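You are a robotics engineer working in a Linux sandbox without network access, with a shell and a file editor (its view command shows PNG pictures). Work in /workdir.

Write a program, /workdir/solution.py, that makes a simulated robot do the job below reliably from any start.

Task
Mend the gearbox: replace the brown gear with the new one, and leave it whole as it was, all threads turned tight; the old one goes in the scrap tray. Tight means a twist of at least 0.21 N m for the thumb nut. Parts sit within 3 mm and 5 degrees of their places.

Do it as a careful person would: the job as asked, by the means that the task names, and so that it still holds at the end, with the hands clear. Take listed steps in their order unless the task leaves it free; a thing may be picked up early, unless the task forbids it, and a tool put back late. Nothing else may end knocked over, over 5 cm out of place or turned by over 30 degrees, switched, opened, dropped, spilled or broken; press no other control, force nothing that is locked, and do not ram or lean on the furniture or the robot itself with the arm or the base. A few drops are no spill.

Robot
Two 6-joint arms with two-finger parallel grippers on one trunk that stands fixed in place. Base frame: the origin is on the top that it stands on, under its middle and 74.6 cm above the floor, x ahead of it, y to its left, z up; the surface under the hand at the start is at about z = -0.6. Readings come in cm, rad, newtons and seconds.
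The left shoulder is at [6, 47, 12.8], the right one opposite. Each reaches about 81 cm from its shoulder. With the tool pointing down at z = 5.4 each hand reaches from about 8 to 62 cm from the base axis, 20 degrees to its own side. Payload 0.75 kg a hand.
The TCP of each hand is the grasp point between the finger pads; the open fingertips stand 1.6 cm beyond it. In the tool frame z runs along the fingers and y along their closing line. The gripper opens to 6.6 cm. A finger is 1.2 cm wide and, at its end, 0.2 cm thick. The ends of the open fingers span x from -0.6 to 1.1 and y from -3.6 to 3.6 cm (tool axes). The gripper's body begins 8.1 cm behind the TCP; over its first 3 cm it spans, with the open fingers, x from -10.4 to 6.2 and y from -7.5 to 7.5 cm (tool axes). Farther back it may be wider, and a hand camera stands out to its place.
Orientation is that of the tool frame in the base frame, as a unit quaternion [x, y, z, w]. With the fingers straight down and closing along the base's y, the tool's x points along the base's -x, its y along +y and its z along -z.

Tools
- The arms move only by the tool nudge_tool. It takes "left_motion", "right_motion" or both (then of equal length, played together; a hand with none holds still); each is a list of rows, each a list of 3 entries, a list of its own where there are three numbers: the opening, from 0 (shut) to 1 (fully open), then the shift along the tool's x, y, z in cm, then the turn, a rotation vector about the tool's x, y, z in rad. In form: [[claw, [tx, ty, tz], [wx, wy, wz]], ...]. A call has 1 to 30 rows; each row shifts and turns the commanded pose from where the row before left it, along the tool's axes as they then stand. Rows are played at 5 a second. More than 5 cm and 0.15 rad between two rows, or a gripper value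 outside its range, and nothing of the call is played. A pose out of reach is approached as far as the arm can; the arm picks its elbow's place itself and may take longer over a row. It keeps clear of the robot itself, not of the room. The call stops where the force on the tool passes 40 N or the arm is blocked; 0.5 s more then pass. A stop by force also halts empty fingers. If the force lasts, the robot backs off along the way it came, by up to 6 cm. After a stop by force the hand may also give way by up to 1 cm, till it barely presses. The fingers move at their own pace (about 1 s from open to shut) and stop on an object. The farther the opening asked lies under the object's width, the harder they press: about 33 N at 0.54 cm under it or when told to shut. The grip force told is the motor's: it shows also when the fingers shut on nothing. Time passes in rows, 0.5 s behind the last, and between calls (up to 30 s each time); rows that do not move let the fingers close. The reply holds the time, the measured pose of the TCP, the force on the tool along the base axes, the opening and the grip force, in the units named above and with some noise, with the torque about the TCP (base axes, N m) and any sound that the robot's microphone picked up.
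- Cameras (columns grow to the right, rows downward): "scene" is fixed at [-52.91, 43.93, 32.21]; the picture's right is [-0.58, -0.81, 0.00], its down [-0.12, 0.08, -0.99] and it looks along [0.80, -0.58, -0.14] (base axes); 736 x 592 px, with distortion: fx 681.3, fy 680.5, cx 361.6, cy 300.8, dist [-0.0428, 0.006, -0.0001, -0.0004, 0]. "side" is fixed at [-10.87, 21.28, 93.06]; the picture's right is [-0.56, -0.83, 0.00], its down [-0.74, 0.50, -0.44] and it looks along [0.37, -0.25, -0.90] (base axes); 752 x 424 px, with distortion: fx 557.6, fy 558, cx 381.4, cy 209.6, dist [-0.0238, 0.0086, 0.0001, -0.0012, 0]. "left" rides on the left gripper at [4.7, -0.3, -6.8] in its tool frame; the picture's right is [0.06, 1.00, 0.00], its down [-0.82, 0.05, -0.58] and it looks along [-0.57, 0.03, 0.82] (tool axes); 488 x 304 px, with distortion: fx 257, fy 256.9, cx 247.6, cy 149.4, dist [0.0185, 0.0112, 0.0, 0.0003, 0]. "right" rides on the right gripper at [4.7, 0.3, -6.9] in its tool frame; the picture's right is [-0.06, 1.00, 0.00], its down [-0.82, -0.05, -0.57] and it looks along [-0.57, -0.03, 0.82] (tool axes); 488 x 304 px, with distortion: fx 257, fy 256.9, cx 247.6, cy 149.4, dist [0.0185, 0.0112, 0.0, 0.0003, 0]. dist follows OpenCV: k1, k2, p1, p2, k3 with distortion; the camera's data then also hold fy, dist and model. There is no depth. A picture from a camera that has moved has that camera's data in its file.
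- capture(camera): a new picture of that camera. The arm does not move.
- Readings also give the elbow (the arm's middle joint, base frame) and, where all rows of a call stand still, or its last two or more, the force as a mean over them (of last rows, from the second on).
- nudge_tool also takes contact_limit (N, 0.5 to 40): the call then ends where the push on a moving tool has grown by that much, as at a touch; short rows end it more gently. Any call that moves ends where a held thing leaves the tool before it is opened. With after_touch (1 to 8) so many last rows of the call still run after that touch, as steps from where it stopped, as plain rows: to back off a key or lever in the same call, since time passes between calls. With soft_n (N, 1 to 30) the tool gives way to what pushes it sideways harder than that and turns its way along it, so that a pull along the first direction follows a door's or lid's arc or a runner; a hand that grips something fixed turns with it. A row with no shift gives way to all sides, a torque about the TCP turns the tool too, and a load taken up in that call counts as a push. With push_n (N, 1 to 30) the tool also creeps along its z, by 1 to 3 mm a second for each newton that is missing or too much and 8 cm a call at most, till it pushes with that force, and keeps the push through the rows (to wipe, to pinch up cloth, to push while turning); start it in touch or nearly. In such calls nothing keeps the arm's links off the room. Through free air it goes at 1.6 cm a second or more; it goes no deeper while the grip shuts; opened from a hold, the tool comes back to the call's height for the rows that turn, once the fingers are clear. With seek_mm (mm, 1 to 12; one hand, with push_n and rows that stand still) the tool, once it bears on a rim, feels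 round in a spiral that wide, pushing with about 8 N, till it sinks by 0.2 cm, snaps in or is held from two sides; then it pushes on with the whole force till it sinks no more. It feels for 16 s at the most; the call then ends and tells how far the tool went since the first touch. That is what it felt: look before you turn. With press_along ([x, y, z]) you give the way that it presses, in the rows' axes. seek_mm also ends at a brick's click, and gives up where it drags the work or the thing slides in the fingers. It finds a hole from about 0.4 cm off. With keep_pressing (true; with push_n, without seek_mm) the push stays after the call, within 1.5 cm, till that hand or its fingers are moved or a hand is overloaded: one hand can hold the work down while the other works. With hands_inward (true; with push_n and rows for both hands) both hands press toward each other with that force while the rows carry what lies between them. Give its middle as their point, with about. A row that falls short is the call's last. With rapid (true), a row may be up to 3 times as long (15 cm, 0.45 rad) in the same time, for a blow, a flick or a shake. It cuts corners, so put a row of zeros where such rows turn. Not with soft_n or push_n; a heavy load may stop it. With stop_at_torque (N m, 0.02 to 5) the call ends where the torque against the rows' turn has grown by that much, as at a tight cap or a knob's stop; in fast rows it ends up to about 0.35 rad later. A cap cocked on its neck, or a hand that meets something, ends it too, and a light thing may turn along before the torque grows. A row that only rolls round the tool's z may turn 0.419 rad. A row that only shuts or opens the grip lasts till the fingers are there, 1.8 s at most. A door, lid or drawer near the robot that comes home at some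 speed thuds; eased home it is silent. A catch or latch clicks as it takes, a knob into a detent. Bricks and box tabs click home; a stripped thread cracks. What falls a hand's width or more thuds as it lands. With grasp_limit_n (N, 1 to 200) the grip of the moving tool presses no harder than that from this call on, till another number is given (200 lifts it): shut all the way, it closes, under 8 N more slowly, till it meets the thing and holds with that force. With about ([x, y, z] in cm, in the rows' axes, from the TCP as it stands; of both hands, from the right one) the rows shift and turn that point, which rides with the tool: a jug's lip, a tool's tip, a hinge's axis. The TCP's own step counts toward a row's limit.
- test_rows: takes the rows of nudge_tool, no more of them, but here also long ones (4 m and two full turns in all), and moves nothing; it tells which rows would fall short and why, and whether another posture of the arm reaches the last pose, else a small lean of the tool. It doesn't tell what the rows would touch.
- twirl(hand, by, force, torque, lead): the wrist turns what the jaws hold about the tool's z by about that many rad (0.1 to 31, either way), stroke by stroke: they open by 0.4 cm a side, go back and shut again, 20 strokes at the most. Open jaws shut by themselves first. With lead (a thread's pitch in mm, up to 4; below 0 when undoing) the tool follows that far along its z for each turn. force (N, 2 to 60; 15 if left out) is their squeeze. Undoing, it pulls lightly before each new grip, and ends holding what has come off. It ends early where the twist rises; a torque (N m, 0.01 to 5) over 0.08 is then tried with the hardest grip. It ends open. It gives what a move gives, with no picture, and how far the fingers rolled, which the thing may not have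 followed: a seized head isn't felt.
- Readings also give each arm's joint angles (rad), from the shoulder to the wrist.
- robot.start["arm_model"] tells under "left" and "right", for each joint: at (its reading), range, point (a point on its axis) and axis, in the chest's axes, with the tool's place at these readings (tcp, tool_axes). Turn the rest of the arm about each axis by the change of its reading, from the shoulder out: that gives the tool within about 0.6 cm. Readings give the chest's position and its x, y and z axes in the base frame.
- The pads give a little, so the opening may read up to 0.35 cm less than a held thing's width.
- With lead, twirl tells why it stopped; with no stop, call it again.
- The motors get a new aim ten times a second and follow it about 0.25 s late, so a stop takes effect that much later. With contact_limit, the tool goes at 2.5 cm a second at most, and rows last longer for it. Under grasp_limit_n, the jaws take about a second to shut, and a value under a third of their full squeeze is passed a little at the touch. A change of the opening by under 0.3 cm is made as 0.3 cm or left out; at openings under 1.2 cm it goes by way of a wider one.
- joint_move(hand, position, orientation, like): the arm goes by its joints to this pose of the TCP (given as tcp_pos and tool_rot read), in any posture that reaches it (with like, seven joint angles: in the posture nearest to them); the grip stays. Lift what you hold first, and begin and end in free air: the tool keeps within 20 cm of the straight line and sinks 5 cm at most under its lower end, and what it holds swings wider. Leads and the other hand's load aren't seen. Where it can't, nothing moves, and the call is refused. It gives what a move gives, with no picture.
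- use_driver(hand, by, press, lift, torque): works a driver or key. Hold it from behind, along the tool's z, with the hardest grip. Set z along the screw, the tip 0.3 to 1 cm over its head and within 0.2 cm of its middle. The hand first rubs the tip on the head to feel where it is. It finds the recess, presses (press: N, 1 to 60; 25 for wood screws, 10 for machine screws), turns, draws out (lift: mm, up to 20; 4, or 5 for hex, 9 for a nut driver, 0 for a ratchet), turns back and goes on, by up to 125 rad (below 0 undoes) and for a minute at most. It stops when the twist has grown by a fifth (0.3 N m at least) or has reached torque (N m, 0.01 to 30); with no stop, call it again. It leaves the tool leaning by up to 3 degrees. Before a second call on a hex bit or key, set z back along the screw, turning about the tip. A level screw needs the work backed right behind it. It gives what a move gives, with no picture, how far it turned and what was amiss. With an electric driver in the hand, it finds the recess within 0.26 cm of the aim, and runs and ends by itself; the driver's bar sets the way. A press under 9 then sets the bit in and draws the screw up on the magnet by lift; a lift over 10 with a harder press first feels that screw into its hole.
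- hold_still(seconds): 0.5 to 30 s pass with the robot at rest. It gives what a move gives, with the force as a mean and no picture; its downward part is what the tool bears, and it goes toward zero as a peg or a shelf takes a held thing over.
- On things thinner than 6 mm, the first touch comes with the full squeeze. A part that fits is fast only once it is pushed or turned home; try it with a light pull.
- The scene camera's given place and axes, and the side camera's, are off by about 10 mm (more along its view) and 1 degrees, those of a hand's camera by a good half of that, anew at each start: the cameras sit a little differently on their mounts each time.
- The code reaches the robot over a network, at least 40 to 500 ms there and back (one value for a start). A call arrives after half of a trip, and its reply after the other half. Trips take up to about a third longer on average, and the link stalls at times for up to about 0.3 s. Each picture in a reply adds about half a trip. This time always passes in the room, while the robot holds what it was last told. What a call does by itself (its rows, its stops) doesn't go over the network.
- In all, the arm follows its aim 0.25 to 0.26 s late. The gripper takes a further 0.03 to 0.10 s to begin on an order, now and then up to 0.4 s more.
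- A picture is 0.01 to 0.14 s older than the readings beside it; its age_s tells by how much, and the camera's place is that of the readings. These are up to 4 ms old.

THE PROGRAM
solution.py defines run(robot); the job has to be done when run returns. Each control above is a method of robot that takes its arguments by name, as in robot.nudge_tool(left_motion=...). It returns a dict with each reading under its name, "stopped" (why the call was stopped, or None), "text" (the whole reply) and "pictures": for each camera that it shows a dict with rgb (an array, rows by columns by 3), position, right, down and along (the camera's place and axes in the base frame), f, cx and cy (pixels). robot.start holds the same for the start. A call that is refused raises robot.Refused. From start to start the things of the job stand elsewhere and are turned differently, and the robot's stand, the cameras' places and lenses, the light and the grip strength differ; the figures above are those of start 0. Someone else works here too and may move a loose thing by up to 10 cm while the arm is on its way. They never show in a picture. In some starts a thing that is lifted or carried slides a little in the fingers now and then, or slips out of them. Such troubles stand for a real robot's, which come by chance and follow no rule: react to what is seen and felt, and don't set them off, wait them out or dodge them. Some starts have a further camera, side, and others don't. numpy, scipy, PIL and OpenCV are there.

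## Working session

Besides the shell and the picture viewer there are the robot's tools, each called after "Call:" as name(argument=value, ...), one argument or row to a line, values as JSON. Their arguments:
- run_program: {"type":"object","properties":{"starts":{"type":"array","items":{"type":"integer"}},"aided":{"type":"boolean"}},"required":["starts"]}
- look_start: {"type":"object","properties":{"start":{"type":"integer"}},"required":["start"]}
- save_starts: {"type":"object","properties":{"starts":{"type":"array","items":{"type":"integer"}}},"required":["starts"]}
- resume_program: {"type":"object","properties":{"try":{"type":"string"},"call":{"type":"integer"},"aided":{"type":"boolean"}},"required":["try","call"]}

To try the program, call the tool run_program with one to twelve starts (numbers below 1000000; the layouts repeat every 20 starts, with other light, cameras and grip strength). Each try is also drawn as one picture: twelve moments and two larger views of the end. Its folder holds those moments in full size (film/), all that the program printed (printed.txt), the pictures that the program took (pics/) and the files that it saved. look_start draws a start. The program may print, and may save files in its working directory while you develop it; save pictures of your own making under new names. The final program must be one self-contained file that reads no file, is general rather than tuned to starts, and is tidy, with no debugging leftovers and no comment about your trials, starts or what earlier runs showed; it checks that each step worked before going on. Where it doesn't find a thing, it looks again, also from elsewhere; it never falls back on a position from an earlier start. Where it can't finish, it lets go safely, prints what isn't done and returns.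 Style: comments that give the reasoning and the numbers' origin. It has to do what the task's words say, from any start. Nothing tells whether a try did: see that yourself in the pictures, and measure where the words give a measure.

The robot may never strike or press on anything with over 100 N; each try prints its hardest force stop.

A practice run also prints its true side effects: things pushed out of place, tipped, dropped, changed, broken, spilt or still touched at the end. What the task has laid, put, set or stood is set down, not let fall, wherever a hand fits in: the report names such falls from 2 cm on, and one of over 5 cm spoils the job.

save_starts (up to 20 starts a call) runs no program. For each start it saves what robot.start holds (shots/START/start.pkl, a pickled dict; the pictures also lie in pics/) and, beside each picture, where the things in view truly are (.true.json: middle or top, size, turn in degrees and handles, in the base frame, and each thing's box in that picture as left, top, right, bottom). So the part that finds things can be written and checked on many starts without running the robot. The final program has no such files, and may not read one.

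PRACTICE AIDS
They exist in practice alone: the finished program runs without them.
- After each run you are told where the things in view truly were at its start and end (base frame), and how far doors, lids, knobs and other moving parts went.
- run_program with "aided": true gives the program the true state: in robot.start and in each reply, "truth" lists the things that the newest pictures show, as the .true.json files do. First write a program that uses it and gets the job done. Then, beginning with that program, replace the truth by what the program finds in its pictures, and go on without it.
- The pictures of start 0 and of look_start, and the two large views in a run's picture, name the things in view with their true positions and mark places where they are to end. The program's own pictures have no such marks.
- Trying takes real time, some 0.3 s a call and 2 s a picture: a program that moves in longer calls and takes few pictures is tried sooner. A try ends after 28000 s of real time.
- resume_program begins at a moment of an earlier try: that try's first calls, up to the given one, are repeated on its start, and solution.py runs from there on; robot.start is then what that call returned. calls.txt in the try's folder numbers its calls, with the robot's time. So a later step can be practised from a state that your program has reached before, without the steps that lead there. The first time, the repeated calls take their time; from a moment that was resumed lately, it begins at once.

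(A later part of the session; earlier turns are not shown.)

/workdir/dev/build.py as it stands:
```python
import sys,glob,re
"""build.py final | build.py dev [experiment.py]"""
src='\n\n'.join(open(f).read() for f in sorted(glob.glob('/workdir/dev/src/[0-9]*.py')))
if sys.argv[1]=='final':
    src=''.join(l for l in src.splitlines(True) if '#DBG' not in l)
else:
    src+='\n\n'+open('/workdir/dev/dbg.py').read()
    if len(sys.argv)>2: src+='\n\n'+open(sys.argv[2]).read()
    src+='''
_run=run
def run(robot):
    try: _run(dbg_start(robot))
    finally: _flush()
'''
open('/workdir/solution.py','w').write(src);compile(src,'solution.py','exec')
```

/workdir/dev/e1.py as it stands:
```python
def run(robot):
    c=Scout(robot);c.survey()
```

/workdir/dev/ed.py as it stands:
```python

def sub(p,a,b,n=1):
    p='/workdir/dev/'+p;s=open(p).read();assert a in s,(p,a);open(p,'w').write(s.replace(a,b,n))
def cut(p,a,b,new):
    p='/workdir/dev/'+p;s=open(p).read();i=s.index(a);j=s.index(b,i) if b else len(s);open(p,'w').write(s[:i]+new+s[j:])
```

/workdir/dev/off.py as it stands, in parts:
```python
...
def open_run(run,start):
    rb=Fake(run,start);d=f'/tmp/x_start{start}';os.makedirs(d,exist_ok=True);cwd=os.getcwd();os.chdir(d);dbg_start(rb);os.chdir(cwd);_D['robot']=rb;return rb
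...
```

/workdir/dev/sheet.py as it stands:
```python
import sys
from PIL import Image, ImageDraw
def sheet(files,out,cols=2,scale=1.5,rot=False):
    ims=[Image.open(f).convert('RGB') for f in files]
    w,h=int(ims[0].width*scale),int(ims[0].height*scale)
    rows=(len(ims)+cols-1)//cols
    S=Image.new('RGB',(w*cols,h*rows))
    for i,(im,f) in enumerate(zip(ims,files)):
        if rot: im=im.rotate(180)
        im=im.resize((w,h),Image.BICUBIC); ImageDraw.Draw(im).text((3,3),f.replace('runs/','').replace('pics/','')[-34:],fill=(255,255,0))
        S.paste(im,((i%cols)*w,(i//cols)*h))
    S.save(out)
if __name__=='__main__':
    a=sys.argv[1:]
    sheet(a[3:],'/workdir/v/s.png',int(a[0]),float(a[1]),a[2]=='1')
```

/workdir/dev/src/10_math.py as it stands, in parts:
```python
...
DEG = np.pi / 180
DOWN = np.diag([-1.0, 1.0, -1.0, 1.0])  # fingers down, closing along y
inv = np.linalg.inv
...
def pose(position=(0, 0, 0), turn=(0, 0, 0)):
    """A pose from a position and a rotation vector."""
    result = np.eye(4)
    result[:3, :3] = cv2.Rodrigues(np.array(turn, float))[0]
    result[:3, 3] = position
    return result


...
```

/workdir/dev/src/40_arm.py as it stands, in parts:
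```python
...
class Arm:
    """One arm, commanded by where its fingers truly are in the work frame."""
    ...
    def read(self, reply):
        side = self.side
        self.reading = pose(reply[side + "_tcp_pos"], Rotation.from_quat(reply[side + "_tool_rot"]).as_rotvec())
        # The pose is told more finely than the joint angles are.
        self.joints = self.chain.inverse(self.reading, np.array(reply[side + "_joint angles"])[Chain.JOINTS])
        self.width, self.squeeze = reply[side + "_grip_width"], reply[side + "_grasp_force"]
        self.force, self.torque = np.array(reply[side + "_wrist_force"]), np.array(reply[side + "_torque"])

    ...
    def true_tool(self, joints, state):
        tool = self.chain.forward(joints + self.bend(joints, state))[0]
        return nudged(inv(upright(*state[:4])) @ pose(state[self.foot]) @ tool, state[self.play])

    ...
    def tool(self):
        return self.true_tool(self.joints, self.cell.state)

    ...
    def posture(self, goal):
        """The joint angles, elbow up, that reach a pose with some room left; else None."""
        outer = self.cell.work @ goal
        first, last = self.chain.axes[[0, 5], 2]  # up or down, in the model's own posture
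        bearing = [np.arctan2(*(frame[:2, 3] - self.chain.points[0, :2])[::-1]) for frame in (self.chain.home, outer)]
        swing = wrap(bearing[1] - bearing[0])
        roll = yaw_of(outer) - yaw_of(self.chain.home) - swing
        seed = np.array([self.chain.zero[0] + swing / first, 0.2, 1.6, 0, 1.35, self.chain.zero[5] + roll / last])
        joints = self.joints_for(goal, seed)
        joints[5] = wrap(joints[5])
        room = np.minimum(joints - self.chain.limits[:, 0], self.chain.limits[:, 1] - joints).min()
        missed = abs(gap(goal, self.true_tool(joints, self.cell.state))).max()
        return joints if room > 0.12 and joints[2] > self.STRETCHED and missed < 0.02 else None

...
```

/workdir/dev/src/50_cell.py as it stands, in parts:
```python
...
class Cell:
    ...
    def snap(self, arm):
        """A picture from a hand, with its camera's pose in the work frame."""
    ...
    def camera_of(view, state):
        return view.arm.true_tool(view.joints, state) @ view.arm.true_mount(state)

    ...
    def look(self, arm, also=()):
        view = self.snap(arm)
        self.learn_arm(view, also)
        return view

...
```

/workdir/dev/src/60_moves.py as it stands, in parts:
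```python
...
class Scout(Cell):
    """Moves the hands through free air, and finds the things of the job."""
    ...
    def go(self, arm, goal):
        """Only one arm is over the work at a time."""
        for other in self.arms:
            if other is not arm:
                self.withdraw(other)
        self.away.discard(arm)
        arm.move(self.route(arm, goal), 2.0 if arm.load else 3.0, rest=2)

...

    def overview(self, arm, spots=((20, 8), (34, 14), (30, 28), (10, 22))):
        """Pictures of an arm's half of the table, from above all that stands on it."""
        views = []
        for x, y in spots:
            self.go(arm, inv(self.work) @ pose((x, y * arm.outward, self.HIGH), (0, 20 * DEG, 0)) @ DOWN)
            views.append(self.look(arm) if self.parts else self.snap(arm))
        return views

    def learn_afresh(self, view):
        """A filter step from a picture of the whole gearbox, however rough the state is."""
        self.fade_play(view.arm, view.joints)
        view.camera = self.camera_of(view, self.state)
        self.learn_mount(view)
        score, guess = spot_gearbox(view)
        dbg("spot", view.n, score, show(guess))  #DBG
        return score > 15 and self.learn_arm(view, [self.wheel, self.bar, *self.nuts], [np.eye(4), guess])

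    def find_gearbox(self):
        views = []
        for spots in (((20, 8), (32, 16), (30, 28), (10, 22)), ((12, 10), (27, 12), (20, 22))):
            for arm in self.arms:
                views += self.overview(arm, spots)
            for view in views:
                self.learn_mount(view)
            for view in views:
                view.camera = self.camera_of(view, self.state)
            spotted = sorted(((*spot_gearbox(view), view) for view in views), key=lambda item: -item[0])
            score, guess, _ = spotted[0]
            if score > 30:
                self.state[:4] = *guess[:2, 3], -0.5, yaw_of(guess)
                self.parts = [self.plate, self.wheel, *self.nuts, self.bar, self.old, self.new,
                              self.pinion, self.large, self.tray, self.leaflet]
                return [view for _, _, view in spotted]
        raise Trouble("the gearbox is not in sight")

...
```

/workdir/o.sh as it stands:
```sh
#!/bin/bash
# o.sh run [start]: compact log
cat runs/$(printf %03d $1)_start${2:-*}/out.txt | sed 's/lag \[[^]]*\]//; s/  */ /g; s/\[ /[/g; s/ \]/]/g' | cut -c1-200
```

Call:
run_program(
  starts=[1,2],
  aided=true,
)

```text
start 1: the program crashed; ended at 6 s after 2 calls; force stops 0; side effects: none; picture: runs/015_start1/film.png
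truly, at the start (base frame, cm): brass pinion middle [10.7, 2.2, 3.2], turned -91.0 degrees; large gear middle [10.5, -7.9, 1.7], turned -91.0 degrees; new gear middle [20.9, -14.7, 0.3], turned -25.0 degrees; bridge bar middle [10.6, -3.3, 3.6], turned -91.0 degrees; hand wheel middle [10.7, 2.2, 6.9], turned -91.0 degrees; thumb nut middle [10.7, 7.5, 4.9], turned -91.0 degrees; thumb nut middle [10.5, -14.1, 4.9], turned -91.0 degrees; brown gear middle [10.6, -1.9, 1.7], turned -91.0 degrees; scrap top [3.2, -27.9, -0.5], turned -173.0 degrees; oil can middle [48.9, -53.8, 8.4], turned -79.0 degrees; leaflet middle [43.9, 7.6, 12.4], turned -92.0 degrees
truly, at the end (base frame, cm): brass pinion middle [10.7, 2.2, 3.2], turned -91.0 degrees; large gear middle [10.5, -7.9, 1.7], turned -91.0 degrees; new gear middle [20.9, -14.7, 0.3], turned -25.0 degrees; bridge bar middle [10.6, -3.3, 3.6], turned -91.0 degrees; hand wheel middle [10.7, 2.2, 6.9], turned -91.0 degrees; thumb nut middle [10.7, 7.5, 4.9], turned -91.0 degrees; thumb nut middle [10.5, -14.1, 4.9], turned -91.0 degrees; brown gear middle [10.6, -1.9, 1.7], turned -91.0 degrees; scrap top [3.2, -27.9, -0.5], turned -173.0 degrees; scrap tray middle [3.2, -27.9, 0.4], turned -173.0 degrees; leaflet middle [43.9, 7.6, 12.4], turned -92.0 degrees; oil can middle [48.9, -53.8, 8.4], turned -79.0 degrees
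Traceback (most recent call last):
  File "solution.py", line 1213, in run
    try: _run(dbg_start(robot))
         ~~~~^^^^^^^^^^^^^^^^^^
  File "solution.py", line 1209, in run
    c=Scout(robot);c.survey()
                   ~~~~~~~~^^
  File "solution.py", line 1099, in survey
    wide, close = self.find_gearbox(), []
                  ~~~~~~~~~~~~~~~~~^^
  File "solution.py", line 1080, in find_gearbox
    views += self.overview(arm, spots)
             ~~~~~~~~~~~~~^^^^^^^^^^^^
  File "solution.py", line 1063, in overview
    self.go(arm, inv(self.work) @ pose((x, y * arm.outward, self.HIGH), (0, 20 * DEG, 0)) @ DOWN)
    ~~~~~~~^^^^^^^^^^^^^^^^^^^^^^^^^^^^^^^^^^^^^^^^^^^^^^^^^^^^^^^^^^^^^^^^^^^^^^^^^^^^^^^^^^^^^^
  File "solution.py", line 1030, in go
    arm.move(self.route(arm, goal), 2.0 if arm.load else 3.0, rest=2)
             ~~~~~~~~~~^^^^^^^^^^^
  File "solution.py", line 1016, in route
    raise Trouble("the %s arm does not reach there" % arm.side)
<run_path>.Trouble: the left arm does not reach there

start 2: the program crashed; ended at 7 s after 2 calls; force stops 0; side effects: none; picture: runs/015_start2/film.png
truly, at the start (base frame, cm): brass pinion middle [32.4, 20.0, 3.2], turned -85.0 degrees; large gear middle [33.4, 9.9, 1.8], turned -85.0 degrees; new gear middle [12.8, -6.1, 0.4], turned -29.0 degrees; bridge bar middle [32.9, 14.5, 3.6], turned -85.0 degrees; hand wheel middle [32.4, 20.0, 7.0], turned -85.0 degrees; thumb nut middle [32.0, 25.2, 5.0], turned -85.0 degrees; thumb nut middle [33.9, 3.7, 5.0], turned -85.0 degrees; brown gear middle [32.8, 15.9, 1.8], turned -85.0 degrees; scrap top [44.8, -15.7, -0.4], turned 70.0 degrees; scrap tray middle [44.8, -15.7, 0.4], turned 70.0 degrees; leaflet middle [57.7,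 27.6, 12.4], turned -75.0 degrees
truly, at the end (base frame, cm): brass pinion middle [32.4, 20.0, 3.2], turned -85.0 degrees; large gear middle [33.4, 9.9, 1.8], turned -85.0 degrees; new gear middle [12.8, -6.1, 0.4], turned -29.0 degrees; bridge bar middle [32.9, 14.5, 3.6], turned -85.0 degrees; hand wheel middle [32.4, 20.0, 7.0], turned -85.0 degrees; thumb nut middle [32.0, 25.2, 5.0], turned -85.0 degrees; thumb nut middle [33.9, 3.7, 5.0], turned -85.0 degrees; brown gear middle [32.8, 15.9, 1.8], turned -85.0 degrees; scrap top [44.8, -15.7, -0.4], turned 70.0 degrees; leaflet middle [57.7, 27.6, 12.4], turned -75.0 degrees
Traceback (most recent call last):
  File "solution.py", line 1213, in run
    try: _run(dbg_start(robot))
         ~~~~^^^^^^^^^^^^^^^^^^
  File "solution.py", line 1209, in run
    c=Scout(robot);c.survey()
                   ~~~~~~~~^^
  File "solution.py", line 1099, in survey
    wide, close = self.find_gearbox(), []
                  ~~~~~~~~~~~~~~~~~^^
  File "solution.py", line 1080, in find_gearbox
    views += self.overview(arm, spots)
             ~~~~~~~~~~~~~^^^^^^^^^^^^
  File "solution.py", line 1063, in overview
    self.go(arm, inv(self.work) @ pose((x, y * arm.outward, self.HIGH), (0, 20 * DEG, 0)) @ DOWN)
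    ~~~~~~~^^^^^^^^^^^^^^^^^^^^^^^^^^^^^^^^^^^^^^^^^^^^^^^^^^^^^^^^^^^^^^^^^^^^^^^^^^^^^^^^^^^^^^
  File "solution.py", line 1030, in go
    arm.move(self.route(arm, goal), 2.0 if arm.load else 3.0, rest=2)
             ~~~~~~~~~~^^^^^^^^^^^
  File "solution.py", line 1016, in route
    raise Trouble("the %s arm does not reach there" % arm.side)
<run_path>.Trouble: the left arm does not reach there
```

```bash
cd /workdir && ./o.sh 15 | grep -v 'learn \[0, 1' | cut -c1-130; python3 dev/sheet.py 4 0.55 1 runs/015_start1/v*.jpg
```

```text
cat: 'runs/015_start*/out.txt': No such file or directory
Traceback (most recent call last):
  File "/workdir/dev/sheet.py", line 15, in <module>
    sheet(a[3:],'/workdir/v/s.png',int(a[0]),float(a[1]),a[2]=='1')
    ~~~~~^^^^^^^^^^^^^^^^^^^^^^^^^^^^^^^^^^^^^^^^^^^^^^^^^^^^^^^^^^
  File "/workdir/dev/sheet.py", line 4, in sheet
    ims=[Image.open(f).convert('RGB') for f in files]
         ~~~~~~~~~~^^^
FileNotFoundError: [Errno 2] No such file or directory: 'runs/015_start1/v*.jpg'
```

```bash
cd /workdir/dev && cat > m5.py <<'E'
exec(open('/workdir/dev/off.py').read())
rb=open_run(14,1);c=Scout(rb)
for n,k,r in rb.log:
    if n=='nudge_tool' and 'left_motion' in k: print(r['left_tcp_pos'],r['left_joint angles'],[x for x in r if 'reach' in x])
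Arm.STRETCHED=0
for A in c.arms:
  for x,y,z,t in((20,8,31,20),(22,8,31,20),(32,16,31,20),(34,16,31,10),(30,28,31,20),(10,22,31,20),(21,37,31,0),(6,-11,5,0),(6,-9,12,0)):
    print((x,y,z,t),A.posture(pose((x,y*A.outward,z),(0,t*DEG,0))@DOWN))
E
python3 m5.py; grep -l "test_rows" ../runs/*/calls.txt
```

```text
[20.86, 36.0, 30.8] [0.651, -0.527, 0.0, 1.792, -0.012, 1.885, 0.646] []
[22.06, 28.96, 31.05] [0.668, -0.202, 0.0, 1.557, 0.241, 2.051, 0.75] []
[7.95, 19.86, 30.86] [1.213, -0.206, 0.0, 1.587, 0.417, 1.899, 1.319] []
[21.9, 7.64, 30.87] [1.045, 0.442, 0.0, 0.709, 0.363, 2.149, 1.218] []
[20.67, 35.9, 30.84] [0.637, -0.538, 0.0, 1.798, 0.01, 1.878, 0.651] []
(20, 8, 31, 20) None
(22, 8, 31, 20) None
(32, 16, 31, 20) None
(34, 16, 31, 10) None
(30, 28, 31, 20) None
(10, 22, 31, 20) [ 1.16 -0.26  1.62  0.34  1.91  1.26]
(21, 37, 31, 0) [ 0.59 -0.54  1.8   0.    1.89  0.59]
(6, -11, 5, 0) [1.57 0.96 0.62 0.   1.56 1.57]
(6, -9, 12, 0) [1.57 0.83 0.63 0.   1.68 1.57]
(20, 8, 31, 20) None
(22, 8, 31, 20) None
(32, 16, 31, 20) None
(34, 16, 31, 10) None
(30, 28, 31, 20) None
(10, 22, 31, 20) [ 1.16 -0.26  1.62  0.34  1.91  1.26]
(21, 37, 31, 0) [ 0.59 -0.54  1.8   0.    1.89  0.59]
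(6, -11, 5, 0) [1.57 0.96 0.61 0.   1.57 1.57]
(6, -9, 12, 0) [1.57 0.83 0.63 0.   1.68 1.57]
../runs/006_start16/calls.txt
```

```bash
cd /workdir/dev && python3 - <<'E'
from ed import *
sub('src/40_arm.py','room > 0.12','room > 0.08')
cut('src/60_moves.py',"    def overview","    def learn_afresh",'''    def overview(self, arm, spots=((20, 8), (32, 14), (30, 28), (10, 22))):
        """Pictures of an arm's half of the table, from above all that stands on it."""
        views = []
        for x, y in spots:
            for lean in (20, 10, 0, -10):  # the camera looks as steeply down as the wrist allows
                tool = inv(self.work) @ pose((x, y * arm.outward, self.HIGH), (0, lean * DEG, 0)) @ DOWN
                if arm.posture(tool) is not None:
                    self.go(arm, tool)
                    views.append(self.look(arm) if self.parts else self.snap(arm))
                    break
        return views

''')
sub('src/60_moves.py','(32, 16)','(32, 14)')
sub('src/60_moves.py','self.true_tool(','arm.true_tool(')
E
python3 build.py dev e1.py
```

```text
(no output)
```

Call:
run_program(
  starts=[1],
  aided=true,
)

```text
start 1: the program ran to its end; ended at 68 s after 32 calls; force stops 0; side effects: none; picture: runs/016_start1/film.png
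truly, at the start (base frame, cm): brass pinion middle [10.7, 2.2, 3.2], turned -91.0 degrees; large gear middle [10.5, -7.9, 1.7], turned -91.0 degrees; new gear middle [20.9, -14.7, 0.3], turned -25.0 degrees; bridge bar middle [10.6, -3.3, 3.6], turned -91.0 degrees; hand wheel middle [10.7, 2.2, 6.9], turned -91.0 degrees; thumb nut middle [10.7, 7.5, 4.9], turned -91.0 degrees; thumb nut middle [10.5, -14.1, 4.9], turned -91.0 degrees; brown gear middle [10.6, -1.9, 1.7], turned -91.0 degrees; scrap top [3.2, -27.9, -0.5], turned -173.0 degrees; oil can middle [48.9, -53.8, 8.4], turned -79.0 degrees; leaflet middle [43.9, 7.6, 12.4], turned -92.0 degrees
truly, at the end (base frame, cm): brass pinion middle [10.7, 2.2, 3.2], turned -91.0 degrees; large gear middle [10.5, -7.9, 1.7], turned -91.0 degrees; new gear middle [20.9, -14.7, 0.3], turned -25.0 degrees; bridge bar middle [10.6, -3.3, 3.6], turned -91.0 degrees; hand wheel middle [10.7, 2.2, 6.9], turned -91.0 degrees; thumb nut middle [10.7, 7.5, 4.9], turned -91.0 degrees; thumb nut middle [10.5, -14.1, 4.9], turned -91.0 degrees; brown gear middle [10.6, -1.9, 1.7], turned -91.0 degrees; scrap top [3.2, -27.9, -0.5], turned -173.0 degrees; scrap tray middle [3.2, -27.9, 0.4], turned -173.0 degrees; leaflet middle [43.9, 7.6, 12.4], turned -92.0 degrees; oil can middle [48.9, -53.8, 8.4], turned -79.0 degrees
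```

```bash
cd /workdir && ./o.sh 16 | grep -v 'learn \[0, 1' | cut -c1-130; python3 dev/sheet.py 4 0.55 1 runs/016_start1/v*.jpg
```

```text
[19] spot 13 71.499 [-0.15 -0.08 0. -0. 0.]
[19] learn [3, 4, 7, 5, 6] px 130 hits 229 share 0.89 [1.23 -2.62 0.52] [-2.93 -1.54 1.37]
[19] spot 19 59.502 [1.27 0.57 0. -0. 0.]
[19] learn [3, 4, 7, 5, 6] px 15 hits 168 share 0.89 [-0.44 0.64 -0.01] [-0.1 -0.01 0.1]
[19] spot 4 44.839 [1. 0.62 0. 4. 0.]
[19] learn [3, 4, 7, 5, 6] px 53 hits 186 share 0.80 [-1.2 -0.94 0.4] [-1.67 0.45 -2.21]
[19] spot 6 0 [0. 0. 0. -0. 0.]
[19] spot 8 0 [0. 0. 0. -0. 0.]
[19] spot 10 0 [0. 0. 0. -0. 0.]
[19] spot 15 0 [0. 0. 0. -0. 0.]
[19] spot 17 0 [0. 0. 0. -0. 0.]
[19] leaflet 0.427 [-11.83 23.69 0. -1.38 0.] [-11.46 23.55 0. -1.47 0.]
[21] spot 21 70.828 [0.87 -0.24 0. -0. 0.]
[21] learn [3, 4, 7, 5, 6] px 6 hits 406 share 0.94 [-0.02 -0.11 -0.29] [-0.14 0.06 -0.06]
[23] spot 23 77.822 [-1.13 -0.03 0. -0. 0.]
[23] learn [3, 4, 7, 5, 6] px 5 hits 388 share 0.93 [0.09 -0.06 -0.09] [-0.39 -0.08 -0.13]
[25] spot 25 57.36 [0.3 0.21 0. -0. 0.]
[25] learn [3, 4, 7, 5, 6] px 4 hits 337 share 0.87 [0.03 0.04 -0.05] [-0.06 -0.33 -0.03]
[28] spot 28 67.226 [0.23 0.04 0. -0. 0.]
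[28] learn [3, 4, 7, 5, 6] px 9 hits 450 share 0.95 [-0.24 -0.03 -0.2] [-0.3 -0.25 0.24]
[30] spot 30 62.121 [0.08 -0.02 0. -0. 0.]
[30] learn [3, 4, 7, 5, 6] px 6 hits 436 share 0.91 [-0.11 0.11 -0.06] [0.39 0.22 0.34]
[32] spot 32 46.119 [-1.05 0.35 0. 4. 0.]
[32] learn [3, 4, 7, 5, 6] px 5 hits 461 share 0.94 [0.04 0.05 -0.02] [0.26 -0.27 -0.1]
[32] spot 21 70.714 [-0.01 -0.08 0. -0. 0.]
[32] learn [3, 4, 7, 5, 6] px 162 hits 404 share 0.94 [0.05 0.02 -0.07] [-0.05 -0.23 -0.06]
[32] spot 23 76.595 [-1.11 -0. 0. -0. 0.]
[32] learn [3, 4, 7, 5, 6] px 10 hits 381 share 0.94 [0.09 -0.15 0.03] [-0.69 -0.13 -0.09]
[32] spot 25 56.872 [0.38 0.19 0. -0. 0.]
[32] learn [3, 4, 7, 5, 6] px 5 hits 333 share 0.87 [0.06 -0. 0.04] [-0.13 -0.48 -0.09]
[32] spot 28 69.45 [-0.13 0.19 0. -0. 0.]
[32] learn [3, 4, 7, 5, 6] px 59 hits 453 share 0.95 [0.1 0.16 0.2] [0.21 -0.28 1.22]
[32] spot 30 62.115 [0.13 0.09 0. -0. 0.]
[32] learn [3, 4, 7, 5, 6] px 7 hits 436 share 0.91 [-0.11 0.04 -0.02] [-0.11 0.67 0.43]
[32] spot 32 46.419 [-1.05 0.33 0. 4. 0.]
[32] learn [3, 4, 7, 5, 6] px 6 hits 459 share 0.94 [0.01 0.09 0.01] [0.5 -0.07 -0.09]
[32] spot 13 79.971 [0.29 -0.01 0. -0. 0.]
[32] learn [3, 4, 7, 5, 6] px 5 hits 251 share 0.91 [-0.3 -0.02 0.04] [-0.01 0.21 -0.13]
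[32] spot 19 60.188 [0.95 -0.39 0. -0. 0.]
[32] learn [3, 4, 7, 5, 6] px 5 hits 166 share 0.93 [0.06 -0.2 0.11] [0.08 0.08 0.07]
[32] spot 4 47.021 [-0.38 0.65 0. -0. 0.]
[32] learn [3, 4, 7, 5, 6] px 6 hits 190 share 0.81 [0.03 -0. 0.04] [0.09 0.08 -0.02]
[32] spot 6 0 [0. 0. 0. -0. 0.]
[32] spot 8 0 [0. 0. 0. -0. 0.]
[32] spot 10 0 [0. 0. 0. -0. 0.]
[32] spot 15 0 [0. 0. 0. -0. 0.]
[32] spot 17 0 [0. 0. 0. -0. 0.]
[32] leaflet 0.43 [-11.71 23.65 0. 0.74 0.] [-11.46 23.55 0. -1.47 0.]
[32] work [10.3 -3.44 -0.79 -90.74 0.] true [10.6 -3.31 -0.88 -90.53 0.]
[32] CHECKPOINT survey
```

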